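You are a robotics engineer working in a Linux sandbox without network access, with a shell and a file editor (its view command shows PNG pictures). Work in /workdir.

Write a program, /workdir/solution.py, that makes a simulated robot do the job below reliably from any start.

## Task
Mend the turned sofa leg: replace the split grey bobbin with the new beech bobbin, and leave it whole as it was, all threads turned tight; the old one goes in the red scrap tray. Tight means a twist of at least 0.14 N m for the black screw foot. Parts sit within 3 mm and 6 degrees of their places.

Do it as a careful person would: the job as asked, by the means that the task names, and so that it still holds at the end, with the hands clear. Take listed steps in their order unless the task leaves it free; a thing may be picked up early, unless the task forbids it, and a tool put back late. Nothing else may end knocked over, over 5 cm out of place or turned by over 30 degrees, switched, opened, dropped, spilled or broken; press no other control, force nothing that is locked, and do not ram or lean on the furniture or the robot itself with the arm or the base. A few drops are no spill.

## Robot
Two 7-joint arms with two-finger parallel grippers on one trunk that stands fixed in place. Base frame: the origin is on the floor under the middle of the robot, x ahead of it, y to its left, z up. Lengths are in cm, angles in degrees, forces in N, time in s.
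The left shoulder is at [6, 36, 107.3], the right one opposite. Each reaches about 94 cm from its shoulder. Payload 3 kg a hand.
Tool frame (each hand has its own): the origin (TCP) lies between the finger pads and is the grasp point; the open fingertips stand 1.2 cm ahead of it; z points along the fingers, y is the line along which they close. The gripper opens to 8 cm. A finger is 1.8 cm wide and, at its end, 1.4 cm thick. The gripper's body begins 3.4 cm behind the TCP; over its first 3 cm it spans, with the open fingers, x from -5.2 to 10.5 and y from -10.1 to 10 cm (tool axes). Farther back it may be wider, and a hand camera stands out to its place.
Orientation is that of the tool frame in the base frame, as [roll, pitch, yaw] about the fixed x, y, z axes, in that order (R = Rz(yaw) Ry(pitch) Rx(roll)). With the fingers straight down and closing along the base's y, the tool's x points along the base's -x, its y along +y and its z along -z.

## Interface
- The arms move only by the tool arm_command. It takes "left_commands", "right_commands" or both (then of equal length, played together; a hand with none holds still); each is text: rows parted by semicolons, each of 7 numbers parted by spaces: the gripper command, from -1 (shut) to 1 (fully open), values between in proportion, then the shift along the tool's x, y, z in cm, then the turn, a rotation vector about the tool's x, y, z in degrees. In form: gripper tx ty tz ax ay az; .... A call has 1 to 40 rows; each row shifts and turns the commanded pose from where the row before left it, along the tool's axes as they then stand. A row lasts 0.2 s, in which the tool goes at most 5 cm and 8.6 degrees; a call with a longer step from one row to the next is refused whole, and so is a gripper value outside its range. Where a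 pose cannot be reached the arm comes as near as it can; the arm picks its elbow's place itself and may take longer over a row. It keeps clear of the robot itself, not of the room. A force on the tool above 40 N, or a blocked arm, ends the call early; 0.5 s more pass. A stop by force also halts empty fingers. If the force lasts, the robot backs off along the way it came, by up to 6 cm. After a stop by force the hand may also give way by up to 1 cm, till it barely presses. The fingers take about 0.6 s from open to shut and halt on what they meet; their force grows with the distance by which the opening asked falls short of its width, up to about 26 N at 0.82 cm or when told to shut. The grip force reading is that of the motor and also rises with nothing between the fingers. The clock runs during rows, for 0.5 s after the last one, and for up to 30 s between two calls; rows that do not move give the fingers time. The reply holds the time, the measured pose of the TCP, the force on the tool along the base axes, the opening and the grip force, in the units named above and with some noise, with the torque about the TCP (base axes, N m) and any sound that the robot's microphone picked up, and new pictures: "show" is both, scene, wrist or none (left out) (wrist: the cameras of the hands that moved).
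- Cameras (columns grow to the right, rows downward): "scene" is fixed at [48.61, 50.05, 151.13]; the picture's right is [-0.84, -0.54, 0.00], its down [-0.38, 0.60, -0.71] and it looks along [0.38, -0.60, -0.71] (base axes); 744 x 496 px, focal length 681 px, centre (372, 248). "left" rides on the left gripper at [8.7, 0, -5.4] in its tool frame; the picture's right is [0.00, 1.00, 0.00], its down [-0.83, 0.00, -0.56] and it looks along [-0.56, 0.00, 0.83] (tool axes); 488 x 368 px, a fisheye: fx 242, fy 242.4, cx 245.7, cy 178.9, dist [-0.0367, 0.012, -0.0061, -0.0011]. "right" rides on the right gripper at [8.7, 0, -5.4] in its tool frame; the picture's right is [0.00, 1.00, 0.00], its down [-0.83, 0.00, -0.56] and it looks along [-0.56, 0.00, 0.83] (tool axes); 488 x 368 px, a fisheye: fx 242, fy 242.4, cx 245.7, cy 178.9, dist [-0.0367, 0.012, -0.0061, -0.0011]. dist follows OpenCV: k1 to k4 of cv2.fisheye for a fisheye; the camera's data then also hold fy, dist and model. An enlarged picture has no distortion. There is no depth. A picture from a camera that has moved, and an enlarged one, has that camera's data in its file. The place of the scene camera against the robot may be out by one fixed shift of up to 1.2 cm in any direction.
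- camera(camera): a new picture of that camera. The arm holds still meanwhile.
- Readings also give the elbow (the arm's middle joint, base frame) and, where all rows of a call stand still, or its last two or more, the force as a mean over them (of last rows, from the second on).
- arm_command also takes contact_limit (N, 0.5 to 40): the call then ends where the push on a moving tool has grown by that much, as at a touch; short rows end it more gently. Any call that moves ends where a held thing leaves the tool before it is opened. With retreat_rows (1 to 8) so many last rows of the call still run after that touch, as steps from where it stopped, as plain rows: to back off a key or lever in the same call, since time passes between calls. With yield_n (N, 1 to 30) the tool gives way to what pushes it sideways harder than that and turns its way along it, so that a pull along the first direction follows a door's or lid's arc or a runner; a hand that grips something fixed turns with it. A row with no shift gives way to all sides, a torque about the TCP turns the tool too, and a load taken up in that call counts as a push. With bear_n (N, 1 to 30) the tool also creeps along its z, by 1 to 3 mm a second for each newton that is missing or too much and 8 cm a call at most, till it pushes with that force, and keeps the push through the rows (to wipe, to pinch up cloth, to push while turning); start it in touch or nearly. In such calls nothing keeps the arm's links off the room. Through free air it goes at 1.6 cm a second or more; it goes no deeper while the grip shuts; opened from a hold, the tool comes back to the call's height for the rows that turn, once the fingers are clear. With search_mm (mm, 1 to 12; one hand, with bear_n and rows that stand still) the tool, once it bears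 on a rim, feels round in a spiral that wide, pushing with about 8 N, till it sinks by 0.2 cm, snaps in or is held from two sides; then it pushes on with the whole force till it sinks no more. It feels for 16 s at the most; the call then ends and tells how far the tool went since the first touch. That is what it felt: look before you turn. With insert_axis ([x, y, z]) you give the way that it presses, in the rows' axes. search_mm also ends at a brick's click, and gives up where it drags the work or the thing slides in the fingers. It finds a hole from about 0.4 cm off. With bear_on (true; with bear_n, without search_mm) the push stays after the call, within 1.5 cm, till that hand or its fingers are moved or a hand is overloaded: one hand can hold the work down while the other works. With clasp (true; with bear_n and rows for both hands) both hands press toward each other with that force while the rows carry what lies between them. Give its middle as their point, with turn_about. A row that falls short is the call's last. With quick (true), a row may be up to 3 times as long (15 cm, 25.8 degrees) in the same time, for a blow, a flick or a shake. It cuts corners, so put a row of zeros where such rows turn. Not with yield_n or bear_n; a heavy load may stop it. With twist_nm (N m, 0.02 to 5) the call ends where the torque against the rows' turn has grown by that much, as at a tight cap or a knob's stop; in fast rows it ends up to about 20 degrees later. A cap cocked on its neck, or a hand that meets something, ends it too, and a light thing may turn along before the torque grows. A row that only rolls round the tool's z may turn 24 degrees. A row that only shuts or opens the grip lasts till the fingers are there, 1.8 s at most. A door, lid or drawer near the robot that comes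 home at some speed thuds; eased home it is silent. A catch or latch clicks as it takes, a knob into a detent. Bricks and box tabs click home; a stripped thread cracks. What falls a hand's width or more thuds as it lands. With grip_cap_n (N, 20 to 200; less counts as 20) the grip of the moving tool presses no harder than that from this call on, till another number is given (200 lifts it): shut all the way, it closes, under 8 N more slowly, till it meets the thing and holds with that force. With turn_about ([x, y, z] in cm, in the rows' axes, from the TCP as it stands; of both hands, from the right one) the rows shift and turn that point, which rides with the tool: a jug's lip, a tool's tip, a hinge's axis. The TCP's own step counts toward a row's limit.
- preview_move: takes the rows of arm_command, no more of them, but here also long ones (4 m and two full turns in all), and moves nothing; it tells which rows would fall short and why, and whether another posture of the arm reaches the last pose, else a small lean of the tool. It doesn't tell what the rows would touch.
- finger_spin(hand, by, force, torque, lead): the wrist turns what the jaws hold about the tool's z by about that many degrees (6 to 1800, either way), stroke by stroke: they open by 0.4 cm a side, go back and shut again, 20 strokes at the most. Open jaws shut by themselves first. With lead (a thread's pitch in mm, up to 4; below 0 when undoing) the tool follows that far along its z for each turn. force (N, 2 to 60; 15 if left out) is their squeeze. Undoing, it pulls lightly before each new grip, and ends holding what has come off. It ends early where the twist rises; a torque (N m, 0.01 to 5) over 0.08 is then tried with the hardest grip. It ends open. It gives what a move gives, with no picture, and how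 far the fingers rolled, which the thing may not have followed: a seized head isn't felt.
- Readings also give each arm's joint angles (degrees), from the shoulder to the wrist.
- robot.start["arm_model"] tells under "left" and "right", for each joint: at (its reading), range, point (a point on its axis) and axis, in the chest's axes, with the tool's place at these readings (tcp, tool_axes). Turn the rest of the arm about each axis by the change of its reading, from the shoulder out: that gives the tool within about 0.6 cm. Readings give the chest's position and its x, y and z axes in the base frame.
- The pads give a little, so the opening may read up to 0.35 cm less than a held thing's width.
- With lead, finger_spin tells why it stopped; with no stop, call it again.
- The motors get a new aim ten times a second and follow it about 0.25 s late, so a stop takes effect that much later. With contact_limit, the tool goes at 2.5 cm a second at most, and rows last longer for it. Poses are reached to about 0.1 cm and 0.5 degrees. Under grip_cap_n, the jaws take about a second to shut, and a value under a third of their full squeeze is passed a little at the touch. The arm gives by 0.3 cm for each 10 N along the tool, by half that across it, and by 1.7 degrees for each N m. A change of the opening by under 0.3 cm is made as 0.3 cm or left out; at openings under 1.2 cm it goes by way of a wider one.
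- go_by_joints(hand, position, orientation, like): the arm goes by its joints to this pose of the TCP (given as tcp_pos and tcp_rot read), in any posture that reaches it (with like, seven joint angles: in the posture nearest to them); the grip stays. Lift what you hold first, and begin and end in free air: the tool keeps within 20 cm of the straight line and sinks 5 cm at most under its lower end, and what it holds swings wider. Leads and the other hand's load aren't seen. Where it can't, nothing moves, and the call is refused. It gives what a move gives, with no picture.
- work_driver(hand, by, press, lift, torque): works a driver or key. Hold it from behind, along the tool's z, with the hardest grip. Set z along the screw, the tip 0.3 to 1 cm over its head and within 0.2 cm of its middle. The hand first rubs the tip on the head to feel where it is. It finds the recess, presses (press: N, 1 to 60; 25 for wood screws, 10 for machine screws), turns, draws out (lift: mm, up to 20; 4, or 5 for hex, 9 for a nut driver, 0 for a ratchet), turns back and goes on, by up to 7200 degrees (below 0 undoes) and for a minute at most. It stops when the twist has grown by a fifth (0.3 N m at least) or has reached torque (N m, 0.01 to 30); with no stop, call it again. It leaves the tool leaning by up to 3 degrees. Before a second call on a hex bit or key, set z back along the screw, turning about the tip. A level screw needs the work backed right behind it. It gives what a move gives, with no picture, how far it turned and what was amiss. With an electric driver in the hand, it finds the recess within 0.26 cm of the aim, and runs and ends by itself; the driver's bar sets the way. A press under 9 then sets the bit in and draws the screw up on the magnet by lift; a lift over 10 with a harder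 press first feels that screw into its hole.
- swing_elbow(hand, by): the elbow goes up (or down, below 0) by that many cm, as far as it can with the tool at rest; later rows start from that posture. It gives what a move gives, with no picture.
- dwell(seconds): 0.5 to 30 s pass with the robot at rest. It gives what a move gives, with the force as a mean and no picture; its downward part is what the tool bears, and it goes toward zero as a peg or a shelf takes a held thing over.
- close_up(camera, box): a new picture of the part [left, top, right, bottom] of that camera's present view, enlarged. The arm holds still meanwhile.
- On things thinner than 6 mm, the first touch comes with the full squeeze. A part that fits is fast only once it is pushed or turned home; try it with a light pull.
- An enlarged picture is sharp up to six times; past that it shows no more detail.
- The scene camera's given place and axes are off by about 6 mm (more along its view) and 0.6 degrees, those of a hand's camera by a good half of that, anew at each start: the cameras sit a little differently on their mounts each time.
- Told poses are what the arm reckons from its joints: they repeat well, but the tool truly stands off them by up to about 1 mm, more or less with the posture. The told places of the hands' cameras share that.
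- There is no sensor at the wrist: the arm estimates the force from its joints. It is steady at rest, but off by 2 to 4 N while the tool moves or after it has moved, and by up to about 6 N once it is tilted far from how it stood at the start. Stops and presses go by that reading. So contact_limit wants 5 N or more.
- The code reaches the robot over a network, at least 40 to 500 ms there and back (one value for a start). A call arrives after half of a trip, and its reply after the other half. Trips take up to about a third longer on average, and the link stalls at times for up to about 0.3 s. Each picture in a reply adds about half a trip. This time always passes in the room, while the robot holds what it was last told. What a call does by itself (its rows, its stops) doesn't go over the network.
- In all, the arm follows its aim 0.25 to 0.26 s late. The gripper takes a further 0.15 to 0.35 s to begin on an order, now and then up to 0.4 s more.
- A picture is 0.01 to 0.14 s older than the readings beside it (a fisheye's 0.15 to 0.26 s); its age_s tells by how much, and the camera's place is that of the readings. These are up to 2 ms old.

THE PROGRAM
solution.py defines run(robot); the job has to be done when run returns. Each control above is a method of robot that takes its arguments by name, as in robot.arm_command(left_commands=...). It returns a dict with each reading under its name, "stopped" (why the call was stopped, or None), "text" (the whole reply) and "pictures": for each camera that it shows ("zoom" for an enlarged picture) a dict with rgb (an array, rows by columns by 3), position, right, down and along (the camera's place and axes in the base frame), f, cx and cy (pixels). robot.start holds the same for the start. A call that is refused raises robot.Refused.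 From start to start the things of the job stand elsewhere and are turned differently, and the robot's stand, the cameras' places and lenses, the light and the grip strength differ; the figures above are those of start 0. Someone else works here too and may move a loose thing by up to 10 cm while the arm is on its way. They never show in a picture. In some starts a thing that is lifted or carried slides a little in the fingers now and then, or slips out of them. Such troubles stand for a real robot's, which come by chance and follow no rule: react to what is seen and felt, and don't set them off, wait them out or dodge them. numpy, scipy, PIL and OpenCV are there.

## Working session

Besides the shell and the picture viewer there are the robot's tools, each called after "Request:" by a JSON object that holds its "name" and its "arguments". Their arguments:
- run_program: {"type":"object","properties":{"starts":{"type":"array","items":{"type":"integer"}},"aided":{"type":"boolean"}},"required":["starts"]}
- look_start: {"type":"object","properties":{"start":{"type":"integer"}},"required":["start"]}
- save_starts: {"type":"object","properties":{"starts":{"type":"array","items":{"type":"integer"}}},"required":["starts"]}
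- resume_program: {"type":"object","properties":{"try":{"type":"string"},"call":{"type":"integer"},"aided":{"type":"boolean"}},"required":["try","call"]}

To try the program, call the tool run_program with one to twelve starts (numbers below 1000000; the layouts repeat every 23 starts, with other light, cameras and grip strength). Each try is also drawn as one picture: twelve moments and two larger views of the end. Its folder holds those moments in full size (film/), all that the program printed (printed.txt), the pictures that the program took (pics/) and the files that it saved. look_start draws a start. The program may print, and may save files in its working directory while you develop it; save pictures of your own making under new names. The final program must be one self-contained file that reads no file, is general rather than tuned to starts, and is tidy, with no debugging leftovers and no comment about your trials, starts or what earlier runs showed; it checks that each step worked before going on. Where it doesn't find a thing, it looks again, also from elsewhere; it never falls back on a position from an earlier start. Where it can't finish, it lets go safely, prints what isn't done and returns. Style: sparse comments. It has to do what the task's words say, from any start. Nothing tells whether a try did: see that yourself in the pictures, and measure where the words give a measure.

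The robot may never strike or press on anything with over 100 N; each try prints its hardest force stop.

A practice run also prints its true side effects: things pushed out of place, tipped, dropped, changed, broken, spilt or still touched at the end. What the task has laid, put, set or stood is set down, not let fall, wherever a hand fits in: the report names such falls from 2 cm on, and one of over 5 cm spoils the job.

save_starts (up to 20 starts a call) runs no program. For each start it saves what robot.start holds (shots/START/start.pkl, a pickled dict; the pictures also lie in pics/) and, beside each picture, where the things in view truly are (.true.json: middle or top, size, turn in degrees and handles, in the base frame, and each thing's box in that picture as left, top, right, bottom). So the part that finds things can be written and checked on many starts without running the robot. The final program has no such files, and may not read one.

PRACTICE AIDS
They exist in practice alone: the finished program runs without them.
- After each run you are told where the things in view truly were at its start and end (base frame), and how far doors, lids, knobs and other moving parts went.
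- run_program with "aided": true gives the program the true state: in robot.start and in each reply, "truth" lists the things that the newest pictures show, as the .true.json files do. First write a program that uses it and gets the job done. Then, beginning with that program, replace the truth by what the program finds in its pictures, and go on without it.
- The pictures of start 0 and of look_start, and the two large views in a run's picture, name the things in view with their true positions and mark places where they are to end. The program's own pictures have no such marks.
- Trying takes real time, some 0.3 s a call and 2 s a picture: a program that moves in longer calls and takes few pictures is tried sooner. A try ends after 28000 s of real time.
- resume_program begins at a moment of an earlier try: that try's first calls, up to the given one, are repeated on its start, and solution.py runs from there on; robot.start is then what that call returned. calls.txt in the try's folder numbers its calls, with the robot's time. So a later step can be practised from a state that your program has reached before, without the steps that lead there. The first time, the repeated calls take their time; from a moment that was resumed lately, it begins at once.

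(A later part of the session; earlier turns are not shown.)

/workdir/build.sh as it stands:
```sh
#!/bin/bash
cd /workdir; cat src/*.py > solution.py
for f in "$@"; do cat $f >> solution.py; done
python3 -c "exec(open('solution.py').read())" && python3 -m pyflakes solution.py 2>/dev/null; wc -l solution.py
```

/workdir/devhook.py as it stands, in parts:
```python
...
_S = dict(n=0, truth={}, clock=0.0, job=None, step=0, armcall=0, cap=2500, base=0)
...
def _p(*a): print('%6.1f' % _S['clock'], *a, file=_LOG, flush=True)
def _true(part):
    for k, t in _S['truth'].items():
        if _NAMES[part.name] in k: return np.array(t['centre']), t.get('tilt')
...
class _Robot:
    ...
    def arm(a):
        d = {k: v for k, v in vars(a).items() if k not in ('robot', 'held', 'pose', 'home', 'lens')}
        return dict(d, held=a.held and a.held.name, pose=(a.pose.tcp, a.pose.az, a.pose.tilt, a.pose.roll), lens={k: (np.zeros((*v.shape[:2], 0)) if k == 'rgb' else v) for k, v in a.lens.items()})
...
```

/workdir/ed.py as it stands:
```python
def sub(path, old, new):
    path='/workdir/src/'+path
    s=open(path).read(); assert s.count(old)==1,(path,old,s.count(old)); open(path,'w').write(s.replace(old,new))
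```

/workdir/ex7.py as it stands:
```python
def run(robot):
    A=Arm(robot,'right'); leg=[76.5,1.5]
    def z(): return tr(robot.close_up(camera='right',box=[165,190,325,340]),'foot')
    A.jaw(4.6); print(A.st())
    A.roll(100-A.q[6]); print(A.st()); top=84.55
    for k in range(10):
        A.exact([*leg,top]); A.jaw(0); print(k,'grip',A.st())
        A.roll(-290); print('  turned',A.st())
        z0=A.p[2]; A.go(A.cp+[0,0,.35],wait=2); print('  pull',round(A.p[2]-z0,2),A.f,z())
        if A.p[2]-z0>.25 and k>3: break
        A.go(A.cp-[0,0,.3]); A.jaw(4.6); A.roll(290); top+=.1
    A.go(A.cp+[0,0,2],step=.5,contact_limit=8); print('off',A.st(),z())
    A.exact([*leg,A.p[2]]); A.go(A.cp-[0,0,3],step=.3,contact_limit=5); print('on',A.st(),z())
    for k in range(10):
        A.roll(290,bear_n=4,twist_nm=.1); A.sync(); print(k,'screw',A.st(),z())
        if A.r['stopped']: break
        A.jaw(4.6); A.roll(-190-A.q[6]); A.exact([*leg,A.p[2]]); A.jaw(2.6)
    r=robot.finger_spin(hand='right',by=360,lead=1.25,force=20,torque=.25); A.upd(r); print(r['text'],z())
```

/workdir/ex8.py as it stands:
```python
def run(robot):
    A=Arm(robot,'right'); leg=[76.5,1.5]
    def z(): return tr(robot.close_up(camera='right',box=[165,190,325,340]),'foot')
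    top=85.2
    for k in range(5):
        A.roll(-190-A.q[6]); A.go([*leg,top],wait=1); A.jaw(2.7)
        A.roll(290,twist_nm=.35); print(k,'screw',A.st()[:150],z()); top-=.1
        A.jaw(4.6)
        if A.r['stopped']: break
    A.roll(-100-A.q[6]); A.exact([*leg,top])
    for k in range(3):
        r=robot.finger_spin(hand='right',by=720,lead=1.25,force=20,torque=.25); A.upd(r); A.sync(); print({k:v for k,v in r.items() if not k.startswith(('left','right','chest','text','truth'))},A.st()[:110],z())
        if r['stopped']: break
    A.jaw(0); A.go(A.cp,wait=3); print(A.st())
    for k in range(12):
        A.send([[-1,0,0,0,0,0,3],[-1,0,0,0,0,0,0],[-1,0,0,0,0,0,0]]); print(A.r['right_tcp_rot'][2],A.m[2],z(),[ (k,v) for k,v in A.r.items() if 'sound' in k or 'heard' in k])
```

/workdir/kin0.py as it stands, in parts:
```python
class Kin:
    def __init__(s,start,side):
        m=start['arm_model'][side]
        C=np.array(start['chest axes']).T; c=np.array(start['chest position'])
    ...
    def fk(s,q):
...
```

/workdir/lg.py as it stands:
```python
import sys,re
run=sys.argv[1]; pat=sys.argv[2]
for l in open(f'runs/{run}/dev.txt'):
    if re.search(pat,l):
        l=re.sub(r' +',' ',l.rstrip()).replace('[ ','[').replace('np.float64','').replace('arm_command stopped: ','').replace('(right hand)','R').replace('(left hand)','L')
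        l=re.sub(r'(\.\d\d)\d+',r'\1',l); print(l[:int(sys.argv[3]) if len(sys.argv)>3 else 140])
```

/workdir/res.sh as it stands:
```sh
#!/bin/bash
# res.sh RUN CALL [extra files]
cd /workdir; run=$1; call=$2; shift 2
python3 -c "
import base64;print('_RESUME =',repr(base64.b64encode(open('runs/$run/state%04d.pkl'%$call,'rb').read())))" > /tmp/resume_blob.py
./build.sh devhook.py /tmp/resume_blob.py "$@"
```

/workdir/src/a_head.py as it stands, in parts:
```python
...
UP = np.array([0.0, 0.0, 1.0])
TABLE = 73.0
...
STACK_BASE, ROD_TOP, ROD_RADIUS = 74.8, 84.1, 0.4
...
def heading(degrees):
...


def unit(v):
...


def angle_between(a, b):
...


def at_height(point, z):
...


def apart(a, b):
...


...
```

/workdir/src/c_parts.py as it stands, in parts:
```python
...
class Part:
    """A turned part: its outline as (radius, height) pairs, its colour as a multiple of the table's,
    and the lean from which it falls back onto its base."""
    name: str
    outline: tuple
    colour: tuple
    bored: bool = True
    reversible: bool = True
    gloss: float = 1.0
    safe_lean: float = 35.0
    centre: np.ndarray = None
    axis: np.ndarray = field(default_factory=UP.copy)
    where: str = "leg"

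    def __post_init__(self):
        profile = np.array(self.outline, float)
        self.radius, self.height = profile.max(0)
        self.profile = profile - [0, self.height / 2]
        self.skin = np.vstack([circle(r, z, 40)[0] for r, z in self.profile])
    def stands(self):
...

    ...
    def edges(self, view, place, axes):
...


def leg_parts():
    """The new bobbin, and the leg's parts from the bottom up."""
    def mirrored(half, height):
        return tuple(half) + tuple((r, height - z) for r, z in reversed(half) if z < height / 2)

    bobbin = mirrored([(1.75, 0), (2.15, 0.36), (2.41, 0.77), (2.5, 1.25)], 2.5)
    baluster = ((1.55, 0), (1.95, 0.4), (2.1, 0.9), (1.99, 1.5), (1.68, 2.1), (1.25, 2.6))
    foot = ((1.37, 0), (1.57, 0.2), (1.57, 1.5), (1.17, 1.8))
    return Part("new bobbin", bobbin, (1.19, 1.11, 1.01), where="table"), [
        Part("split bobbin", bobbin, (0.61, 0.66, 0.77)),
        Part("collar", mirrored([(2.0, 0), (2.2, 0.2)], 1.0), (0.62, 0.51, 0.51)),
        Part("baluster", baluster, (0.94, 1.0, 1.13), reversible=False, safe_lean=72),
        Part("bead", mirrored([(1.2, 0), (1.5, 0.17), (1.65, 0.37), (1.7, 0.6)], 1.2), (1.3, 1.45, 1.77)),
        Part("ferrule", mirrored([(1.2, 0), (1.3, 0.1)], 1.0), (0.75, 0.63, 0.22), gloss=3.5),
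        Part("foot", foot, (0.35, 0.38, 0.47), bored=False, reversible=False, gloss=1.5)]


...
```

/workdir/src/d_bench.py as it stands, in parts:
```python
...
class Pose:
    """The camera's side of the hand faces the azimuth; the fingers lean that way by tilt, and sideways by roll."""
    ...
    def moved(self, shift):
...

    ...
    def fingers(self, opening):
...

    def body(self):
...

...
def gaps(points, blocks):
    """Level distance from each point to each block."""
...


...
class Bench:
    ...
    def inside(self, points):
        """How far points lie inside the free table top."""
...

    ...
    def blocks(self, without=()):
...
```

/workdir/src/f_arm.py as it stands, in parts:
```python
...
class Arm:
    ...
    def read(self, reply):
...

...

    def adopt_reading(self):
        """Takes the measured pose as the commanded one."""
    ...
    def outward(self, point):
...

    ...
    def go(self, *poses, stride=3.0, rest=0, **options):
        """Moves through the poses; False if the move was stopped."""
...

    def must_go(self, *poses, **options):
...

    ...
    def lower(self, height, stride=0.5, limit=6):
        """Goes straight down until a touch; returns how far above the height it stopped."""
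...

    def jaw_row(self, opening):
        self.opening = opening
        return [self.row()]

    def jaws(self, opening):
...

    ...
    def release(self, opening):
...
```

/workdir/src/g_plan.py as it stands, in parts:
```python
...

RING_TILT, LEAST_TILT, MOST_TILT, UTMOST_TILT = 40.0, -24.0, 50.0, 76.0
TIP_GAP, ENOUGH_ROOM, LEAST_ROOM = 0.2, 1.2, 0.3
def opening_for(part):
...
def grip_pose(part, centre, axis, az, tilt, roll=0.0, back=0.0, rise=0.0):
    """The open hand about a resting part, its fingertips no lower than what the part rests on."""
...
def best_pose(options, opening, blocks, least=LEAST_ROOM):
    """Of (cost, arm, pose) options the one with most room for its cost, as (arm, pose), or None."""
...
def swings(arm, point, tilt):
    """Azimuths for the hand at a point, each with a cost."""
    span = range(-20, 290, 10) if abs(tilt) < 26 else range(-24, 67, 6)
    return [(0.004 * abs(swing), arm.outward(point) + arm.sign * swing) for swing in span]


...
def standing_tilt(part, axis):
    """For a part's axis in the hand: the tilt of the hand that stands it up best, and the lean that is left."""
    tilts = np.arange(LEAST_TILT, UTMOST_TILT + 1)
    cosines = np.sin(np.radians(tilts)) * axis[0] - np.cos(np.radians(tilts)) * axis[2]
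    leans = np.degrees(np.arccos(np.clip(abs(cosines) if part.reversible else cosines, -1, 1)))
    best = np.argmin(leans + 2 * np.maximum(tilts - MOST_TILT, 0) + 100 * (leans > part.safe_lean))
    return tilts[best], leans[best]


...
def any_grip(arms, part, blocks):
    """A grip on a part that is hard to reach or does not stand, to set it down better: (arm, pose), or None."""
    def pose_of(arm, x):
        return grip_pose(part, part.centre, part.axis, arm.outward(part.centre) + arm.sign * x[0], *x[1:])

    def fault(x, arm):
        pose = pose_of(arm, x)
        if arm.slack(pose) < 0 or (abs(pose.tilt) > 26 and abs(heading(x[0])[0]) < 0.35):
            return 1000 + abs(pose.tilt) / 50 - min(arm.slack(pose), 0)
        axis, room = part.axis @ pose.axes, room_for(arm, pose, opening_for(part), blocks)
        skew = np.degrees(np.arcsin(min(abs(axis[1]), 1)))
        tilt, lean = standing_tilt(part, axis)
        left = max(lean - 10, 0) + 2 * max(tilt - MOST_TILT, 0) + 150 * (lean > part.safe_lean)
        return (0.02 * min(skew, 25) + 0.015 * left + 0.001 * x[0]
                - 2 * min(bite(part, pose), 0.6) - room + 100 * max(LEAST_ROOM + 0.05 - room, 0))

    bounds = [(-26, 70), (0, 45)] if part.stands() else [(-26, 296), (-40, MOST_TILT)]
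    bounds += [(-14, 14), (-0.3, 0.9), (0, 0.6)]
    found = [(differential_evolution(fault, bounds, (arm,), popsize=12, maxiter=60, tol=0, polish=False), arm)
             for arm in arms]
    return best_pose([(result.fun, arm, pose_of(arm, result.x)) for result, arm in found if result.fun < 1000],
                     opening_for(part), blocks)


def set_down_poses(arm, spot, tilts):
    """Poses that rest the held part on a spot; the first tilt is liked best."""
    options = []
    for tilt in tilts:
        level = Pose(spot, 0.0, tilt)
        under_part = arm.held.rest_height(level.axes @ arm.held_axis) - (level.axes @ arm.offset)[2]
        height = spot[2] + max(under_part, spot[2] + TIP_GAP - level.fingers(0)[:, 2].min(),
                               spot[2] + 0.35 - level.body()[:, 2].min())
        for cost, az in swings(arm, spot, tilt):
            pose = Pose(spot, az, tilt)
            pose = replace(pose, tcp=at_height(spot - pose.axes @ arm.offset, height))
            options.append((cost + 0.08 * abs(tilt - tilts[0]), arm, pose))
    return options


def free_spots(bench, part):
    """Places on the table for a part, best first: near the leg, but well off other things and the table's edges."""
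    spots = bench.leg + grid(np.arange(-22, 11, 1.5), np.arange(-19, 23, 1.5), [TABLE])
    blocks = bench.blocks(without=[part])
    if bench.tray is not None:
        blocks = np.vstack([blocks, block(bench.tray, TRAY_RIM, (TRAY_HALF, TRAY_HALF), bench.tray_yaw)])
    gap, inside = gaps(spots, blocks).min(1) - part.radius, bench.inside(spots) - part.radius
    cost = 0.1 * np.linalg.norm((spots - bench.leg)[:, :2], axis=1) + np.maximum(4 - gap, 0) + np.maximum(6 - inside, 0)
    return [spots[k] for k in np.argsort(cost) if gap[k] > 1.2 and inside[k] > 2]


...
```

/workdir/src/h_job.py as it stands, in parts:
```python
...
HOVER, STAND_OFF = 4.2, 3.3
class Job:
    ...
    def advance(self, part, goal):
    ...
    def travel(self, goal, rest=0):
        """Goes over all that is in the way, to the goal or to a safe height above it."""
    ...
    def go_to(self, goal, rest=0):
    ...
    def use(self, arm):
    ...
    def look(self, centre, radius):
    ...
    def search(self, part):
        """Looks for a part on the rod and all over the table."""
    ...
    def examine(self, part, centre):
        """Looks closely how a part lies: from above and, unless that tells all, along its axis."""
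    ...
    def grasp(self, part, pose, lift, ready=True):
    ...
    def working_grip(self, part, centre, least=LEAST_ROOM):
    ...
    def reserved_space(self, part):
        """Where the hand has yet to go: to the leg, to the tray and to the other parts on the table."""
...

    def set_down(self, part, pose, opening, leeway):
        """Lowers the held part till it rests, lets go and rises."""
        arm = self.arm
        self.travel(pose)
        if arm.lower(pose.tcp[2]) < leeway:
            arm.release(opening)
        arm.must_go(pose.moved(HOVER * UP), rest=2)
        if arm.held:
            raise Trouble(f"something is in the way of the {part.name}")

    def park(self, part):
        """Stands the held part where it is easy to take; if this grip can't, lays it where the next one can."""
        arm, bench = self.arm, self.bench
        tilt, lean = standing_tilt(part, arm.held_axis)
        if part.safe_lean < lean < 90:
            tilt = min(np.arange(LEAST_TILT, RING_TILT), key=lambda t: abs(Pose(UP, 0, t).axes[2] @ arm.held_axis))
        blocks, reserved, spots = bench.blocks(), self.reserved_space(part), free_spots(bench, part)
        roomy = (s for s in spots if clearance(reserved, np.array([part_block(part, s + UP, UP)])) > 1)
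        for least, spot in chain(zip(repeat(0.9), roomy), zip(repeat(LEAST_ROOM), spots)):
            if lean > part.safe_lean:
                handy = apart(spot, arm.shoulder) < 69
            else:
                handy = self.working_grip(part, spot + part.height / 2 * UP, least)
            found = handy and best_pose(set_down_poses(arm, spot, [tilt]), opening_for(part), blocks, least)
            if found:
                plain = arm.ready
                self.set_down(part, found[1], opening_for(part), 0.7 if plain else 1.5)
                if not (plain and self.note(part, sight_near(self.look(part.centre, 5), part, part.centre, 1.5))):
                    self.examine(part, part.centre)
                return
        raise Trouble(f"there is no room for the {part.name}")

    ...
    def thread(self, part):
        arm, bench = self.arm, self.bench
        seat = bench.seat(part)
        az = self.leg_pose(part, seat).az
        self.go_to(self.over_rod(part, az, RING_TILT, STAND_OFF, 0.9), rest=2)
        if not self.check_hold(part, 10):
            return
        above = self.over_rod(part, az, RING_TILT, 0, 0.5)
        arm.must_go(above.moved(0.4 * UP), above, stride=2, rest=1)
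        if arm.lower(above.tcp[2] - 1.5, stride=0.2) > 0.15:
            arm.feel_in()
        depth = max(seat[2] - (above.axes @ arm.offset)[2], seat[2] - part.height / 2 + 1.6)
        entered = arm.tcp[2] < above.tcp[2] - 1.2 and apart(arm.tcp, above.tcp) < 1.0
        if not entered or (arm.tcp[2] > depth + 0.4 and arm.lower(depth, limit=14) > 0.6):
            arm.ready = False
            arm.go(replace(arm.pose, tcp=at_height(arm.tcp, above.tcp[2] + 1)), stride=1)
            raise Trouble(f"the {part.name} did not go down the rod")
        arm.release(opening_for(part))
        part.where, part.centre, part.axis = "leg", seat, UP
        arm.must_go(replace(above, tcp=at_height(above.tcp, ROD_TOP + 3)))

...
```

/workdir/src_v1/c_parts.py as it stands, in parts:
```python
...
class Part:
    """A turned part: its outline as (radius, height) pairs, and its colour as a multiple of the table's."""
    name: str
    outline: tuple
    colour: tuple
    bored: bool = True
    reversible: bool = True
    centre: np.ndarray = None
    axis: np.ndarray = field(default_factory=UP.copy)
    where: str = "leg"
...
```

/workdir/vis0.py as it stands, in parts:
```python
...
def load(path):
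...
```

```bash
cd /workdir; python3 lg.py 027_start16 'STATE' | head -3; python3 - <<'E'
from ed import sub
sub('g_plan.py','RING_TILT, LEAST_TILT, MOST_TILT, UTMOST_TILT = 40.0, -24.0, 50.0, 76.0','RING_TILT, LEAST_TILT, MOST_TILT = 40.0, -24.0, 50.0')
sub('g_plan.py','''    tilts = np.arange(LEAST_TILT, UTMOST_TILT + 1)
    cosines = np.sin(np.radians(tilts)) * axis[0] - np.cos(np.radians(tilts)) * axis[2]
    leans = np.degrees(np.arccos(np.clip(abs(cosines) if part.reversible else cosines, -1, 1)))
    best = np.argmin(leans + 2 * np.maximum(tilts - MOST_TILT, 0) + 100 * (leans > part.safe_lean))
    return tilts[best], leans[best]
''','''    tilts = np.arange(LEAST_TILT, MOST_TILT + 1)
    cosines = np.sin(np.radians(tilts)) * axis[0] - np.cos(np.radians(tilts)) * axis[2]
    cosines = abs(cosines) if part.reversible else cosines
    return tilts[cosines.argmax()], np.degrees(np.arccos(min(cosines.max(), 1)))
''')
sub('g_plan.py','''        tilt, lean = standing_tilt(part, axis)
        left = max(lean - 10, 0) + 2 * max(tilt - MOST_TILT, 0) + 150 * (lean > part.safe_lean)
        return (0.02 * min(skew, 25) + 0.015 * left + 0.001 * x[0]
''','''        lean = standing_tilt(part, axis)[1]
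        return (0.02 * min(skew, 25) + 0.015 * max(lean - 10, 0) + 1.5 * (lean > part.safe_lean) + 0.001 * x[0]
''')
sub('g_plan.py','(-40, MOST_TILT)]','(LEAST_TILT, MOST_TILT)]')
sub('g_plan.py','(abs(pose.tilt) > 26 and abs(heading(x[0])[0]) < 0.35)','(abs(pose.tilt) > 26 and x[0] > 70)')
sub('g_plan.py','''        height = spot[2] + max(under_part, spot[2] + TIP_GAP - level.fingers(0)[:, 2].min(),
                               spot[2] + 0.35 - level.body()[:, 2].min())
''','''        height = spot[2] + max(under_part, spot[2] + TIP_GAP - level.fingers(0)[:, 2].min())
''')
E
cat > sc5.py <<'E'
def _scenario(job):
    b = job.bench; part = job.stack[2]; arm = job.right; job.use(arm)
    def show(tag):
        arm.look(arm.tcp, 4); _p('SC', tag, _true(part), arm.tcp, arm.width)
    for k, (grip, bear, dist) in enumerate(((4.0, 8, 2.5), (3.85, 10, 2.5), (0, 12, 2.5))):
        arm.opening = opening_for(part)
        sgn = part.axis[2]
        pose = best_pose([(0, arm, grip_pose(part, part.centre, part.axis, arm.outward(part.centre) - s, -24, rise=0.15)) for s in range(120, 241, 10)], arm.opening, b.blocks([part]))[1]
        job.travel(pose); job.grasp(part, pose, HOVER, False); show('held')
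        pose = best_pose(set_down_poses(arm, np.array([72, 16, TABLE]), [40]), arm.opening, b.blocks())[1]
        job.travel(pose); arm.lower(pose.tcp[2] - 0.3, stride=0.2); show('down')
        arm.jaws(grip); show('loose')
        for _ in range(2):
            goal = arm.pose.moved(-dist / 2 * heading(pose.az))
            arm.go(goal, stride=0.2, bear_n=bear, insert_axis=(-UP @ arm.axes).tolist()); arm.adopt_reading(); show('rolled')
        arm.release(opening_for(part)); arm.go(pose.moved(HOVER * UP), rest=3); show('left')
        if not job.examine(part, part.centre): job.search(part)
def run(robot):
    _S['cap'] = 700; _scenario(Job(_Robot(robot)))
E
```

```text
 368.8 STATE 168 baluster lost leg
 393.4 STATE 176 baluster table leg
 442.1 STATE 186 baluster hand leg
```

```bash
cd /workdir; ./res.sh 027_start16 176 sc5.py
```

```text
1491 solution.py
```

Request:
{"name": "resume_program", "arguments": {"try": "027_start16", "call": 176, "aided": true}}

```text
start 16: the program ran to its end; ended at 565 s after 76 calls; force stops 0; side effects: none; picture: runs/028_start16/film.png
truly, at the start (base frame, cm): new beech bobbin middle [83.8, 3.9, 74.2], turned -29.0 degrees; dark leg collar middle [76.5, 1.5, 77.8], turned -90.0 degrees; grey leg baluster middle [76.5, 1.5, 79.6], turned -90.0 degrees; white leg bead middle [76.5, 1.5, 81.5], turned -90.0 degrees; brass leg ferrule middle [76.5, 1.5, 82.6], turned -90.0 degrees; black screw foot middle [76.5, 1.5, 84.1], turned -90.0 degrees; split grey bobbin middle [76.5, 1.5, 76.0], turned -90.0 degrees; scrap tray top [81.5, -13.6, 73.4], turned -92.0 degrees; green velvet swatch middle [64.0, 28.8, 74.4], turned -90.0 degrees; teal corduroy swatch middle [62.0, 36.4, 74.4], turned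 -90.0 degrees; brass post cap middle [60.0, 42.8, 73.6], turned -90.0 degrees; ribbed card rest middle [72.0, 32.6, 73.6], turned -90.0 degrees; brass post cap middle [60.0, 47.6, 73.6], turned -90.0 degrees; red canvas swatch middle [78.0, 28.8, 74.4], turned -90.0 degrees; blue twill swatch middle [78.2, 36.4, 74.4], turned -90.0 degrees; pink linen swatch middle [63.3, 54.0, 74.4], turned -90.0 degrees
truly, at the end (base frame, cm): new beech bobbin middle [76.5, 1.5, 76.0], turned -48.0 degrees; dark leg collar middle [60.5, -2.4, 73.5], turned -98.0 degrees; grey leg baluster middle [68.8, 13.6, 74.3], turned -55.0 degrees; white leg bead middle [68.0, 9.7, 73.6], turned -88.0 degrees; brass leg ferrule middle [68.0, -5.5, 73.5], turned -92.0 degrees; black screw foot middle [66.5, 2.0, 73.9], turned 66.0 degrees; split grey bobbin middle [81.6, -13.5, 74.6], turned -160.0 degrees; scrap tray top [81.5, -13.6, 73.4], turned -92.0 degrees; green velvet swatch middle [64.0, 28.8, 74.4], turned -90.0 degrees; teal corduroy swatch middle [62.0, 36.4, 74.4], turned -90.0 degrees; ribbed card rest middle [72.0, 32.6, 73.6], turned -90.0 degrees; red canvas swatch middle [78.0, 28.8, 74.4], turned -90.0 degrees; red scrap tray middle [81.5, -13.6, 74.4], turned -92.0 degrees; brass post cap middle [60.0, 42.8, 73.6], turned -90.0 degrees; blue twill swatch middle [78.2, 36.4, 74.4], turned -90.0 degrees; brass post cap middle [60.0, 47.6, 73.6], turned -90.0 degrees
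```

```bash
cd /workdir; python3 lg.py 028_start16 'DROPPED|SC |TROUBLE|any_grip|set_down|grasp|sight_closely|stopped|heard|sound' 150 | head -50
```

```text
 400.1 grasp baluster [67.22 16.29 74.81] az-109 t-24 r0 right call 1
 405.4 SC held (array([67.2, 16.3, 78.5]), 180) [67.23 16.23 78.9 ] 4.08
 417.9 call 7 4 R: the force on the tool changed by as much as [71.49, 15.96, 75.01]
 417.9 SC down (array([71.9, 16.1, 74.8]), 116) [71.49 15.96 75.01] 4.08
 419.3 SC loose (array([71.9, 16.1, 74.8]), 116) [71.49 15.97 75.02] 4.15
 421.4 SC rolled (array([70.8, 15.8, 75. ]), 84) [70.37 15.72 74.51] 4.15
 423.5 SC rolled (array([69.6, 15.6, 75. ]), 84) [69.18 15.46 74.51] 4.15
 426.8 SC left (array([72.6, 16.3, 74.3]), 180) [71.54 15.77 79.02] 5.54
 429.0 sight_closely baluster None true [72.6 16.3 74.3] tilt 180 3.5s
 443.5 sight_closely baluster [72.58 16.32 74.41] ax[-0.01 0. -1. ] share 0.87 mis 0.36 err [-0.02 0.02 0.11] tilt 180 4.4s
 450.3 sight_closely baluster [72.58 16.31 74.45] ax[0.01 -0. -1. ] share 0.86 mis 0.32 err [-0.02 0.01 0.15] tilt 180 8.5s
 465.6 grasp baluster [72.51 16.23 74.81] az-132 t-24 r0 right call 28
 471.5 SC held (array([72.6, 16.3, 78.4]), 180) [72.54 16.18 78.89] 4.06
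 485.2 call 34 4 R: the force on the tool changed by as much as [71.6, 15.94, 75.02]
 485.2 SC down (array([72. , 16.1, 74.8]), 116) [71.6 15.94 75.02] 4.06
 486.6 SC loose (array([72. , 16.1, 74.8]), 116) [71.6 15.94 75.02] 4.11
 488.7 SC rolled (array([70.8, 15.8, 75. ]), 83) [70.39 15.62 74.75] 4.1
 490.9 SC rolled (array([69.7, 15.5, 75.1]), 60) [69.36 15.36 74.5 ] 4.1
 494.0 SC left (array([67.6, 15. , 74.3]), 0) [71.38 15.78 78.72] 5.49
 496.1 sight_closely baluster None true [67.6 15. 74.3] tilt 0 3.3s
 510.0 sight_closely baluster [67.59 14.98 73.49] ax[0.01 0. -1. ] share 0.96 mis 0.34 err [-0.01 -0.02 -0.81] tilt 0 4.4s
 516.4 sight_closely baluster [67.59 14.97 74.31] ax[-0. -0.01 1. ] share 0.80 mis 0.35 err [-0.01 -0.03 0.01] tilt 0 6.5s
 530.2 grasp baluster [67.54 14.88 74.81] az-120 t-24 r0 right call 55
 536.2 SC held (array([67.5, 14.9, 78.5]), 1) [67.49 14.83 78.88] 4.0
 548.1 SC down (array([72. , 16. , 75.2]), 63) [71.68 15.79 75.47] 4.0
 549.0 SC loose (array([72. , 16. , 75.2]), 63) [71.68 15.8 75.47] 4.0
 551.1 SC rolled (array([71.4, 15.5, 75.1]), 76) [71.04 15.15 75.24] 3.88
 553.2 SC rolled (array([70.4, 14.7, 74.9]), 108) [69.93 14.29 74.97] 3.88
 557.0 SC left (array([68.8, 13.6, 74.3]), 180) [71.48 15.72 78.93] 5.47
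 559.1 sight_closely baluster [69.09 13.78 75.21] ax[0.79 0.44 0.43] share 0.79 mis 0.31 err [0.29 0.18 0.91] tilt 180 3.9s
 565.0 sight_closely baluster [68.76 13.59 74.32] ax[-0. 0. -1.] share 0.85 mis 0.35 err [-0.04 -0.01 0.02] tilt 180 6.7s
```

```bash
cd /workdir; cat > t23.py <<'E'
from dev import *
import re
Rot=Rotation
exec(open('kin0.py').read())
s=pickle.load(open('shots/0/start.pkl','rb'))
class R: start=s
K={k[0]:Kin(s,k) for k in ('left','right')}; A={k[0]:Arm(R,k) for k in ('left','right')}
rows=[]
for r in sorted(glob.glob('runs/01[5-9]*')+glob.glob('runs/02[0-8]*')):
    try: L=open(r+'/joints.txt').readlines()
    except: continue
    for l in L:
        m=re.findall(r'\[([^\]]*)\]',l); w=l.split()
        try: q=np.array(m[2].split(),float); assert len(q)==7
        except: continue
        sd=w[3]; p,Rm,P,Ax=K[sd].fk(q); tcp=np.array(m[0].split(),float)
        if np.linalg.norm(p-tcp)>3: continue
        W=P[4]+tcp-p; a=Ax[5]
        for sg in (1,-1):
            tip=W+sg*12*a
            rows.append((sg,r[5:],w[0],sd,tcp,W,tip,round(tip[2]-4.5*np.hypot(*a[:2]),1),q[4:6],re.search(r'az\S+ t\S+',l).group(0)))
for sg in (1,-1):
  seen=set()
  for r in sorted(rows,key=lambda r:r[7]):
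    if r[0]==sg and r[6][0]>46:
        k=(r[1],r[9])
        if k in seen: continue
        seen.add(k); print(*r)
        if len(seen)>5: break
E
python3 t23.py
```

```text
1 023_start16 129 r [ 72.79 -11.15  74.99] [ 57.8  -21.41  88.26] [ 50.12 -22.08  79.07] 76.2 [-28. -32.] az5 t50
1 028_start16 11 r [70.37 15.72 74.51] [55.13  4.57 86.73] [46.31  9.54 80.28] 76.5 [-16.   7.] az14 t40
1 017_start46 212 r [72.44 15.32 74.67] [57.52  4.05 87.17] [48.56  8.76 80.73] 76.9 [-22.  10.] az14 t40
1 017_start50 83 r [75.22 15.57 74.69] [59.15  5.25 86.58] [50.78 11.65 80.82] 76.9 [-12.  16.] az13 t40
1 017_start63 90 r [75.44 15.48 74.64] [59.84  4.98 86.99] [51.19 10.48 80.75] 76.9 [-22.  18.] az13 t40
1 026_start16 151 r [75.38 13.97 74.71] [57.73  8.06 87.35] [50.61 15.04 80.67] 76.9 [13. 30.] az-6 t40
-1 027_start16 39 l [74.76 14.56 82.79] [52.46 17.48 83.19] [51.14  8.52 75.32] 71.9 [ 37. -28.] az8 t71
-1 023_start16 254 l [70.48 16.77 75.25] [50.31 15.83 85.17] [46.75  7.65 77.14] 73.8 [22. -6.] az26 t50
-1 016_start6 136 l [81.89 18.15 74.62] [65.4  27.86 86.45] [57.39 20.6  81.24] 77.2 [-42.  -9.] az-13 t40
-1 023_start16 84 l [75.3  14.07 74.72] [59.32 23.92 87.11] [50.92 17.66 81.25] 77.3 [-32. -18.] az-12 t40
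-1 026_start16 82 l [75.22 14.19 74.68] [60.45 24.93 87.81] [51.43 20.75 81.08] 77.4 [-41. -19.] az-12 t40
-1 017_start56 125 l [81.26 15.14 74.61] [61.45 16.22 85.21] [59.1   4.9  81.98] 77.6 [21. -2.] az9 t40
```

```bash
cd /workdir; cat > /tmp/e.py <<'E'
import sys; sys.path.insert(0,'/workdir')
from ed import sub
sub('c_parts.py','''    """A turned part: its outline as (radius, height) pairs, its colour as a multiple of the table's,
    and the lean from which it falls back onto its base."""''','''    """A turned part: its outline as (radius, height) pairs, and its colour as a multiple of the table's."""''')
sub('c_parts.py','''    gloss: float = 1.0
    safe_lean: float = 35.0
''','''    ball_shaped: bool = False
    gloss: float = 1.0
''')
sub('c_parts.py','safe_lean=72','ball_shaped=True')
sub('g_plan.py','RING_TILT, LEAST_TILT, MOST_TILT = 40.0, -24.0, 50.0','RING_TILT, LEAST_TILT, MOST_TILT, SAFE_LEAN = 40.0, -30.0, 44.0, 35.0')
sub('g_plan.py','part.safe_lean','SAFE_LEAN')
sub('g_plan.py','(abs(pose.tilt) > 26 and x[0] > 70)','(pose.tilt > 26 and x[0] > 70)')
sub('g_plan.py','if abs(tilt) < 26 else','if tilt < 26 else')
sub('g_plan.py','[(-26, 70), (0, 45)]','[(-26, 70), (0, MOST_TILT)]')
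sub('g_plan.py','''def free_spots(bench, part):
    """Places on the table for a part, best first: near the leg, but well off other things and the table's edges."""''',
'''def free_spots(bench, radius):
    """Free places on the table, best first: near the leg, but well off other things and the table's edges."""''')
sub('g_plan.py','blocks = bench.blocks(without=[part])\n    if bench.tray','blocks = bench.blocks()\n    if bench.tray')
sub('g_plan.py','gaps(spots, blocks).min(1) - part.radius, bench.inside(spots) - part.radius','gaps(spots, blocks).min(1) - radius, bench.inside(spots) - radius')
sub('f_arm.py','''    def jaw_row(self''','''    def wheel(self):
        """Rolls the held part along the table, between the pads, till it will right itself."""
        axis = self.axes @ self.held_axis
        way = -unit(at_height(axis, 0)) * self.held.radius * np.radians(angle_between(axis, UP) - 20)
        self.go(self.pose.moved(way), stride=0.2, bear_n=12, insert_axis=(-UP @ self.axes).tolist())
        self.adopt_reading()

    def jaw_row(self''')
sub('h_job.py','''    def set_down(self, part, pose, opening, leeway):''','''    def set_down(self, part, pose, opening, leeway, wheeled=False):''')
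sub('h_job.py','''        if arm.lower(pose.tcp[2]) < leeway:
            arm.release(opening)''','''        if arm.lower(pose.tcp[2]) < leeway:
            if wheeled:
                arm.wheel()
            arm.release(opening)''')
sub('h_job.py','''        if part.safe_lean < lean < 90:
''','''        wheeled, laid = lean > SAFE_LEAN and part.ball_shaped, lean > SAFE_LEAN and not part.ball_shaped
        if laid and lean < 90:
''')
sub('h_job.py','''self.reserved_space(part), free_spots(bench, part)''','''self.reserved_space(part), free_spots(bench, part.radius + 3 * wheeled)''')
sub('h_job.py','''            if lean > part.safe_lean:
                handy = apart(spot, arm.shoulder) < 69
            else:
                handy = self.working_grip(part, spot + part.height / 2 * UP, least)
''','''            handy = apart(spot, arm.shoulder) < 69 if laid else self.working_grip(part, spot + part.height / 2 * UP, least)
''')
sub('h_job.py','0.7 if plain else 1.5)','0.7 if plain else 1.5, wheeled)')
E
python3 /tmp/e.py; cat > sc4.py <<'E'
def _scenario(job):
    b = job.bench
    def fetch(part):
        for _ in range(14):
            try:
                if part.where == 'table' and part.stands(): return True
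                job.advance(part, 'leg')
            except Trouble as e: _p('SC TROUBLE', e)
    bal, foot = job.stack[2], job.foot
    _p('SC RECOVERED' if fetch(bal) else 'SC FAILED', _true(bal))
    for part, spot in ((bal, [82, 12, 77.2]), (foot, [70, -12, 76.5]), (bal, [73, -11, 77.2]), (foot, [80, 13, 77])):
        if not part.stands(): continue
        arm = job.right; job.use(arm); arm.opening = opening_for(part)
        pose = best_pose([(0, arm, grip_pose(part, part.centre, UP, arm.outward(part.centre) - s, -33, rise=0.3)) for s in range(0, 241, 10)], arm.opening, b.blocks([part]))[1]
        job.travel(pose); job.grasp(part, pose, HOVER, False)
        spot = np.array(spot, float); job.go_to(Pose(spot, arm.outward(spot) - 20, 44))
        if part is bal:
            job.go_to(Pose(at_height(spot, 75.6), arm.pose.az, 44)); arm.lower(74.8)
            arm.go(arm.pose.moved(2.2 * heading(arm.pose.az)), stride=0.2, bear_n=12, insert_axis=(-UP @ arm.axes).tolist()); arm.adopt_reading()
        arm.release(7); arm.go(arm.pose.moved(5 * UP), rest=4)
        job.search(part); _p('DROPPED', part.name, _true(part))
        _p('SC RECOVERED' if fetch(part) else 'SC FAILED', _true(part))
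def run(robot):
    _S['cap'] = 1500; _scenario(Job(_Robot(robot)))
E
./res.sh 027_start16 176 sc4.py
```

```text
1502 solution.py
```

Request:
{"name": "resume_program", "arguments": {"try": "027_start16", "call": 176, "aided": true}}

```text
start 16: the program crashed; ended at 512 s after 31 calls; force stops 0; side effects: leg vase is still touched; picture: runs/029_start16/film.png
truly, at the start (base frame, cm): new beech bobbin middle [83.8, 3.9, 74.2], turned -29.0 degrees; dark leg collar middle [76.5, 1.5, 77.8], turned -90.0 degrees; grey leg baluster middle [76.5, 1.5, 79.6], turned -90.0 degrees; white leg bead middle [76.5, 1.5, 81.5], turned -90.0 degrees; brass leg ferrule middle [76.5, 1.5, 82.6], turned -90.0 degrees; black screw foot middle [76.5, 1.5, 84.1], turned -90.0 degrees; split grey bobbin middle [76.5, 1.5, 76.0], turned -90.0 degrees; scrap tray top [81.5, -13.6, 73.4], turned -92.0 degrees; green velvet swatch middle [64.0, 28.8, 74.4], turned -90.0 degrees; teal corduroy swatch middle [62.0, 36.4, 74.4], turned -90.0 degrees; brass post cap middle [60.0, 42.8, 73.6], turned -90.0 degrees; ribbed card rest middle [72.0, 32.6, 73.6], turned -90.0 degrees; brass post cap middle [60.0, 47.6, 73.6], turned -90.0 degrees; red canvas swatch middle [78.0, 28.8, 74.4], turned -90.0 degrees; blue twill swatch middle [78.2, 36.4, 74.4], turned -90.0 degrees; pink linen swatch middle [63.3, 54.0, 74.4], turned -90.0 degrees
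truly, at the end (base frame, cm): new beech bobbin middle [76.5, 1.5, 76.0], turned -48.0 degrees; grey leg baluster middle [82.5, 12.0, 80.1], turned 141.0 degrees; white leg bead middle [68.0, 9.7, 73.6], turned -88.0 degrees; black screw foot middle [66.5, 2.0, 73.9], turned 66.0 degrees; split grey bobbin middle [81.6, -13.5, 74.6], turned -160.0 degrees; scrap tray top [81.5, -13.6, 73.4], turned -92.0 degrees; red canvas swatch middle [78.0, 28.8, 74.4], turned -90.0 degrees; sofa leg leaflet middle [99.2, 1.5, 86.3], turned -90.0 degrees; ribbed card rest middle [72.0, 32.6, 73.6], turned -90.0 degrees; green velvet swatch middle [64.0, 28.8, 74.4], turned -90.0 degrees; blue twill swatch middle [78.2, 36.4, 74.4], turned -90.0 degrees; red scrap tray middle [81.5, -13.6, 74.4], turned -92.0 degrees; teal corduroy swatch middle [62.0, 36.4, 74.4], turned -90.0 degrees; sample book back board middle [74.2, 45.2, 76.0], turned -90.0 degrees; sample book leaflet middle [99.2, 45.2, 86.3], turned -90.0 degrees; brass post cap middle [60.0, 42.8, 73.6], turned -90.0 degrees
Traceback (most recent call last):
  File "solution.py", line 1502, in run
    _S['cap'] = 1500; _scenario(Job(_Robot(robot)))
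                      ~~~~~~~~~^^^^^^^^^^^^^^^^^^^^
  File "solution.py", line 1494, in _scenario
    spot = np.array(spot, float); job.go_to(Pose(spot, arm.outward(spot) - 20, 44))
                                  ~~~~~~~~~^^^^^^^^^^^^^^^^^^^^^^^^^^^^^^^^^^^^^^^^
  File "solution.py", line 989, in go_to
    self.arm.must_go(goal, rest=rest)
    ~~~~~~~~~~~~~~~~^^^^^^^^^^^^^^^^^
  File "solution.py", line 683, in must_go
    raise Trouble(f"the {self.side} arm did not get where it should")
<run_path>.Trouble: the right arm did not get where it should
```

```bash
cd /workdir; python3 lg.py 029_start16 'DROPPED|SC |TROUBLE|any_grip|set_down|grasp|stopped|heard|sound' 150 | head -50
```

```text
 393.4 any_grip ('left', 'bite 0.64', 'room 1.20', 'lean', ((44.0), (106.00)))
 436.4 grasp baluster [67.27 16.34 75.2 ] az-39 t-30 r0 left call 5
 441.2 set_down baluster [76.18 15.73 75.28] az-16 t44 r0 left call 8
 453.3 TROUBLE in set_down the left arm did not get where it should
 453.3 TROUBLE in park the left arm did not get where it should
 453.3 SC TROUBLE the left arm did not get where it should
 470.2 SC RECOVERED (array([73.1, 16.7, 74.3]), 0)
 494.5 grasp baluster [72.95 16.59 75. ] az-162 t-33 r0 right call 24
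```

```bash
cd /workdir; sed -n '6,13p' runs/029_start16/joints.txt | cut -c1-200; tail -2 runs/029_start16/joints.txt | cut -c1-200; sed -n '185,192p' runs/029_start16/calls.txt | cut -c1-250
```

```text
7 440.1 arm_c l [67.23 16.35 75.19] err [-0.04  0.01 -0.01] az-39 t-30 [  28   61  -10   69   -1   79 -199] [ 35  23 115] [-1  3  0] 4.05
8 441.2 arm_c l [67.22 16.38 79.39] err [-0.05  0.04 -0.01] az-39 t-30 [  29   56  -12   72    0   81 -200] [ 34  23 118] [-2  3  0] 4.05
9 444.1 arm_c l [76.17 15.78 79.69] err [-0.01  0.05  0.07] az-16 t44 [  14   51    2  106    2  -21 -184] [ 35  28 121] [ 1  0 -1] 4.05
10 446.5 arm_c l [76.16 15.7  75.2 ] err [-0.02 -0.03 -0.01] az-16 t44 [  15   58    2  102    1  -23 -182] [ 36  28 117] [ 1  0 -2] 4.05
11 450.3 arm_c l [73.52 16.49 74.43] err [ 0.37 -0.12 -0.78] az-16 t44 [  15   57    1  107    0  -29 -181] [ 36  28 118] [ 5 -3 12] 4.05
12 452.0 arm_c l [73.53 16.51 74.44] err [0.01 0.02 0.01] az-16 t45 [  16   57    1  107    0  -29 -181] [ 36  28 118] [ 0 -1  0] 5.54
13 453.3 arm_c l [75.84 15.9  78.54] err [-0.34  0.17 -0.94] az-16 t44 [  16   52    0  106    0  -21 -180] [ 35  28 120] [0 0 0] 5.54
14 455.9 arm_c l [63.35  7.14 84.23] err [ 0.09 -0.05  0.07] az4 t50 [  71   49  -32  120   53  -22 -177] [ 19  11 123] [0 0 0] 7.96
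30 510.6 arm_c r [81.87 12.08 84.21] err [-0.13  0.08 -0.01] az12 t44 [  18   83   40   39  -84   34 -122] [ 35 -21 105] [-1 -1  0] 4.05
31 511.5 arm_c r [81.9  11.87 80.41] err [-0.1  -0.13  3.21] az12 t44 [  22   92   40   27  -81   33 -127] [ 33 -19 100] [0 0 0] 4.05
185 444.1 s arm_command
186 446.5 s arm_command
187 450.3 s arm_command
188 452.0 s arm_command
189 453.3 s arm_command
190 455.9 s arm_command
191 456.0 s close_up
192 458.8 s arm_command
```

```bash
cd /workdir; python3 - <<'E'
from ed import sub
sub('h_job.py','''        arm.must_go(pose.moved(HOVER * UP), rest=2)
        if arm.held:''','''        arm.go(pose.moved(HOVER * UP), rest=2)
        if arm.held:''')
sub('h_job.py','''        arm.must_go(replace(above, tcp=at_height(above.tcp, ROD_TOP + 3)))''','''        arm.go(replace(above, tcp=at_height(above.tcp, ROD_TOP + 3)))''')
E
sed -i 's/\[82, 12, 77.2\]/[73, 14, 77.2]/; s/\[80, 13, 77\]/[74, 13, 77]/; s/\[73, -11, 77.2\]/[70, -14, 77.2]/;s/\[70, -12, 76.5\]/[71, -12, 76.5]/; s/arm.outward(spot) - 20, 44/arm.outward(spot) - 30, 40/; s/arm.pose.az, 44/arm.pose.az, 40/' sc4.py; ./res.sh 027_start16 176 sc4.py
```

```text
1502 solution.py
```

Request:
{"name": "resume_program", "arguments": {"try": "027_start16", "call": 176, "aided": true}}

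```text
start 16: the program ran to its end; ended at 806 s after 131 calls; force stops 0; side effects: none; picture: runs/030_start16/film.png
truly, at the start (base frame, cm): new beech bobbin middle [83.8, 3.9, 74.2], turned -29.0 degrees; dark leg collar middle [76.5, 1.5, 77.8], turned -90.0 degrees; grey leg baluster middle [76.5, 1.5, 79.6], turned -90.0 degrees; white leg bead middle [76.5, 1.5, 81.5], turned -90.0 degrees; brass leg ferrule middle [76.5, 1.5, 82.6], turned -90.0 degrees; black screw foot middle [76.5, 1.5, 84.1], turned -90.0 degrees; split grey bobbin middle [76.5, 1.5, 76.0], turned -90.0 degrees; scrap tray top [81.5, -13.6, 73.4], turned -92.0 degrees; green velvet swatch middle [64.0, 28.8, 74.4], turned -90.0 degrees; teal corduroy swatch middle [62.0, 36.4, 74.4], turned -90.0 degrees; brass post cap middle [60.0, 42.8, 73.6], turned -90.0 degrees; ribbed card rest middle [72.0, 32.6, 73.6], turned -90.0 degrees; brass post cap middle [60.0, 47.6, 73.6], turned -90.0 degrees; red canvas swatch middle [78.0, 28.8, 74.4], turned -90.0 degrees; blue twill swatch middle [78.2, 36.4, 74.4], turned -90.0 degrees; pink linen swatch middle [63.3, 54.0, 74.4], turned -90.0 degrees
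truly, at the end (base frame, cm): new beech bobbin middle [76.5, 1.5, 76.0], turned -48.0 degrees; dark leg collar middle [60.5, -2.4, 73.5], turned -98.0 degrees; grey leg baluster middle [73.5, -14.5, 74.3], turned -84.0 degrees; white leg bead middle [68.0, 9.7, 73.6], turned -88.0 degrees; brass leg ferrule middle [68.0, -5.5, 73.5], turned -92.0 degrees; black screw foot middle [68.2, 2.4, 73.9], turned -34.0 degrees; split grey bobbin middle [81.6, -13.5, 74.6], turned -160.0 degrees; scrap tray top [81.5, -13.6, 73.4], turned -92.0 degrees; green velvet swatch middle [64.0, 28.8, 74.4], turned -90.0 degrees; red scrap tray middle [81.5, -13.6, 74.4], turned -92.0 degrees; teal corduroy swatch middle [62.0, 36.4, 74.4], turned -90.0 degrees; ribbed card rest middle [72.0, 32.6, 73.6], turned -90.0 degrees; red canvas swatch middle [78.0, 28.8, 74.4], turned -90.0 degrees; brass post cap middle [60.0, 42.8, 73.6], turned -90.0 degrees; brass post cap middle [60.0, 47.6, 73.6], turned -90.0 degrees; blue twill swatch middle [78.2, 36.4, 74.4], turned -90.0 degrees
```

```bash
cd /workdir; python3 lg.py 030_start16 'DROPPED|SC |TROUBLE|any_grip|set_down|grasp|stopped|heard|sound' 150 | head -50
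```

```text
 393.4 any_grip ('left', 'bite 0.61', 'room 1.20', 'lean', ((44.0), (106.00)))
 429.7 grasp baluster [67.28 16.36 75.27] az-39 t-30 r-0 left call 5
 434.4 set_down baluster [76.12 15.75 75.31] az-16 t44 r0 left call 8
 454.4 SC RECOVERED (array([73.2, 16.6, 74.3]), 0)
 476.8 grasp baluster [73.05 16.51 75. ] az-162 t-33 r0 right call 20
 507.4 call 31 R: the force on the tool changed by as much as [73.01, 14.06, 75.41]
 535.2 DROPPED baluster (array([76.2, 14.7, 74.3]), 0)
 535.2 SC RECOVERED (array([76.2, 14.7, 74.3]), 0)
 549.0 grasp foot [66.53 1.89 75. ] az-108 t-33 r0 right call 43
 586.9 DROPPED foot (array([71.8, -10.5, 74.6]), 86)
 586.9 any_grip ('right', 'bite 0.62', 'room 1.20', 'lean', ((44.0), (12.32)))
 615.2 grasp foot [72.5 -10.69 75.27] az-190 t-30 r-9 right call 65
 620.0 set_down foot [67.19 2.14 74.69] az-10 t44 r0 right call 68
 642.6 SC RECOVERED (array([67.5, 2.1, 73.9]), 0)
 651.8 grasp baluster [76.16 14.65 75. ] az-124 t-33 r0 right call 77
 670.5 call 86 R: the force on the tool changed by as much as [69.98, -14.0, 75.48]
 704.6 DROPPED baluster (array([73.5, -14.5, 74.3]), 0)
 704.6 SC RECOVERED (array([73.5, -14.5, 74.3]), 0)
 713.8 grasp foot [67.44 2. 75. ] az-118 t-33 r0 right call 100
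 745.1 DROPPED foot (array([74.8, 10.7, 74.6]), 86)
 745.1 any_grip ('right', 'bite 0.47', 'room 0.93', 'lean', ((-30.0), (14.09)))
 777.4 grasp foot [74.02 10.9 75.54] az-0 t42 r-14 right call 119
 782.9 set_down foot [67.78 1.37 75.2 ] az-108 t-30 r0 right call 123
 791.9 call 125 0 R: the force on the tool changed by as much as [67.82, 1.39, 75.29]
 806.0 SC RECOVERED (array([68.2, 2.4, 73.9]), 0)
```

```bash
cd /workdir; tail -32 runs/025_start103/calls.txt | tr '\n' ';' | sed 's/arm_command/a/g'; echo; grep -l finger_spin ex*.py v*.py | head; for r in runs/00[1-6]*; do echo $r $(grep -c finger_spin $r/calls.txt); done | head -20
```

```text
218 376.3 s a;219 379.4 s a;220 380.6 s a;221 381.4 s a;222 383.3 s a;223 386.7 s a;224 387.6 s a;225 391.4 s a;226 395.4 s a;227 398.9 s a;228 403.2 s a;229 404.2 s a;230 408.5 s a;231 412.9 s a;232 416.7 s a;233 420.5 s a;234 421.5 s a;235 422.4 s a;236 426.2 s a;237 430.3 s a;238 431.3 s a;239 432.2 s a;240 433.2 s a;241 437.0 s a;242 440.8 s a;243 441.7 s a;244 442.7 s a;245 443.6 s a;246 444.6 s a;247 471.7 s finger_spin;248 472.7 s a;249 478.1 s a;
ex3.py
ex5.py
ex7.py
ex8.py
runs/003_start1 0
runs/004_start1 0
runs/005_start1 6
runs/006_start1 6
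```

```bash
cd /workdir; grep -h -i -E 'rolled|stroke' runs/00[5-9]*/printed.txt | cut -c1-260 | head -12; grep -B1 finger_spin runs/005_start1/calls.txt | head -14 | tr '\n' ';'; grep -n finger_spin ex5.py ex7.py ex8.py | cut -c1-220
```

```text
0 ['clock: 63.6', 'right_tcp_pos: [76.5, 1.42, 84.63]', 'right_tcp_rot: [179.2, 0.7, -90.5]', 'right_wrist_force: [-0.8, 0.3, -0.1]', 'right_mean force: [-0.5, 0.65, -0.04]', 'right_moment: [-0.08, -0.11, -0.13]', 'right_grip_width: 4.77', 'right_gripper_force
{'stopped': None, 'clock': 63.6, 'fingers rolled': -360.0, 'strokes': 5, 'pictures': {}}
1 ['clock: 103.2', 'right_tcp_pos: [76.52, 1.46, 84.78]', 'right_tcp_rot: [178.1, 0.6, -89.7]', 'right_wrist_force: [-0.7, -0.6, -0.1]', 'right_mean force: [-1.05, -0.77, -0.24]', 'right_moment: [0.03, -0.18, 0.1]', 'right_grip_width: 4.79', 'right_gripper_for
{'stopped': None, 'clock': 103.2, 'fingers rolled': -360.0, 'strokes': 4, 'pictures': {}}
2 ['clock: 142.6', 'right_tcp_pos: [76.51, 1.4, 84.87]', 'right_tcp_rot: [178.1, 0.0, -89.1]', 'right_wrist_force: [-1.9, -0.8, -1.0]', 'right_mean force: [-2.06, -0.23, -1.28]', 'right_moment: [-0.1, -0.09, 0.21]', 'right_grip_width: 4.79', 'right_gripper_for
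{'stopped': None, 'clock': 142.6, 'fingers rolled': -360.0, 'strokes': 4, 'pictures': {}}
3 ['clock: 200.9', 'right_tcp_pos: [76.52, 1.43, 84.92]', 'right_tcp_rot: [179.7, -0.8, -122.5]', 'right_wrist_force: [0.1, -0.3, -0.7]', 'right_mean force: [-0.4, -0.08, -0.83]', 'right_moment: [0.09, -0.02, -0.12]', 'right_grip_width: 4.79', 'right_gripper_f
{'stopped': None, 'clock': 200.9, 'fingers rolled': -360.0, 'strokes': 7, 'pictures': {}}
4 ['clock: 239.6', 'right_tcp_pos: [76.52, 1.43, 85.06]', 'right_tcp_rot: [179.4, -1.0, -121.9]', 'right_wrist_force: [-0.2, -0.1, -0.1]', 'right_mean force: [-0.53, -0.31, 0.01]', 'right_moment: [-0.15, -0.14, 0.08]', 'right_grip_width: 4.75', 'right_gripper_
{'stopped': None, 'clock': 239.6, 'fingers rolled': -360.0, 'strokes': 4, 'pictures': {}}
5 ['clock: 277.0', 'right_tcp_pos: [76.51, 1.42, 85.72]', 'right_tcp_rot: [179.3, -0.8, -121.4]', 'right_wrist_force: [-2.0, 0.2, -2.0]', 'right_moment: [-0.06, -0.04, -0.06]', 'right_grip_width: 3.06', 'right_gripper_force: 24.0', 'right_joint angles: [24.7, 
{'stopped': 'it has come off its thread and is still held', 'clock': 277.0, 'fingers rolled': -360.0, 'strokes': 4, 'pictures': {}}
12 15.5 s close_up;13 63.6 s finger_spin;14 63.8 s close_up;15 103.2 s finger_spin;16 103.5 s close_up;17 142.6 s finger_spin;18 142.8 s close_up;19 200.9 s finger_spin;20 201.1 s close_up;21 239.6 s finger_spin;22 239.8 s close_up;23 277.0 s finger_spin;ex5.py:52:        r=robot.finger_spin(hand='right',by=720,lead=1.25,force=20,torque=.25); print(brief(r),tr(zoom(),'foot'))
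ex7.py:18:    r=robot.finger_spin(hand='right',by=360,lead=1.25,force=20,torque=.25); A.upd(r); print(r['text'],z())
ex8.py:12:        r=robot.finger_spin(hand='right',by=720,lead=1.25,force=20,torque=.25); A.upd(r); A.sync(); print({k:v for k,v in r.items() if not k.startswith(('left','right','chest','text','truth'))},A.st()[:110],z()
```

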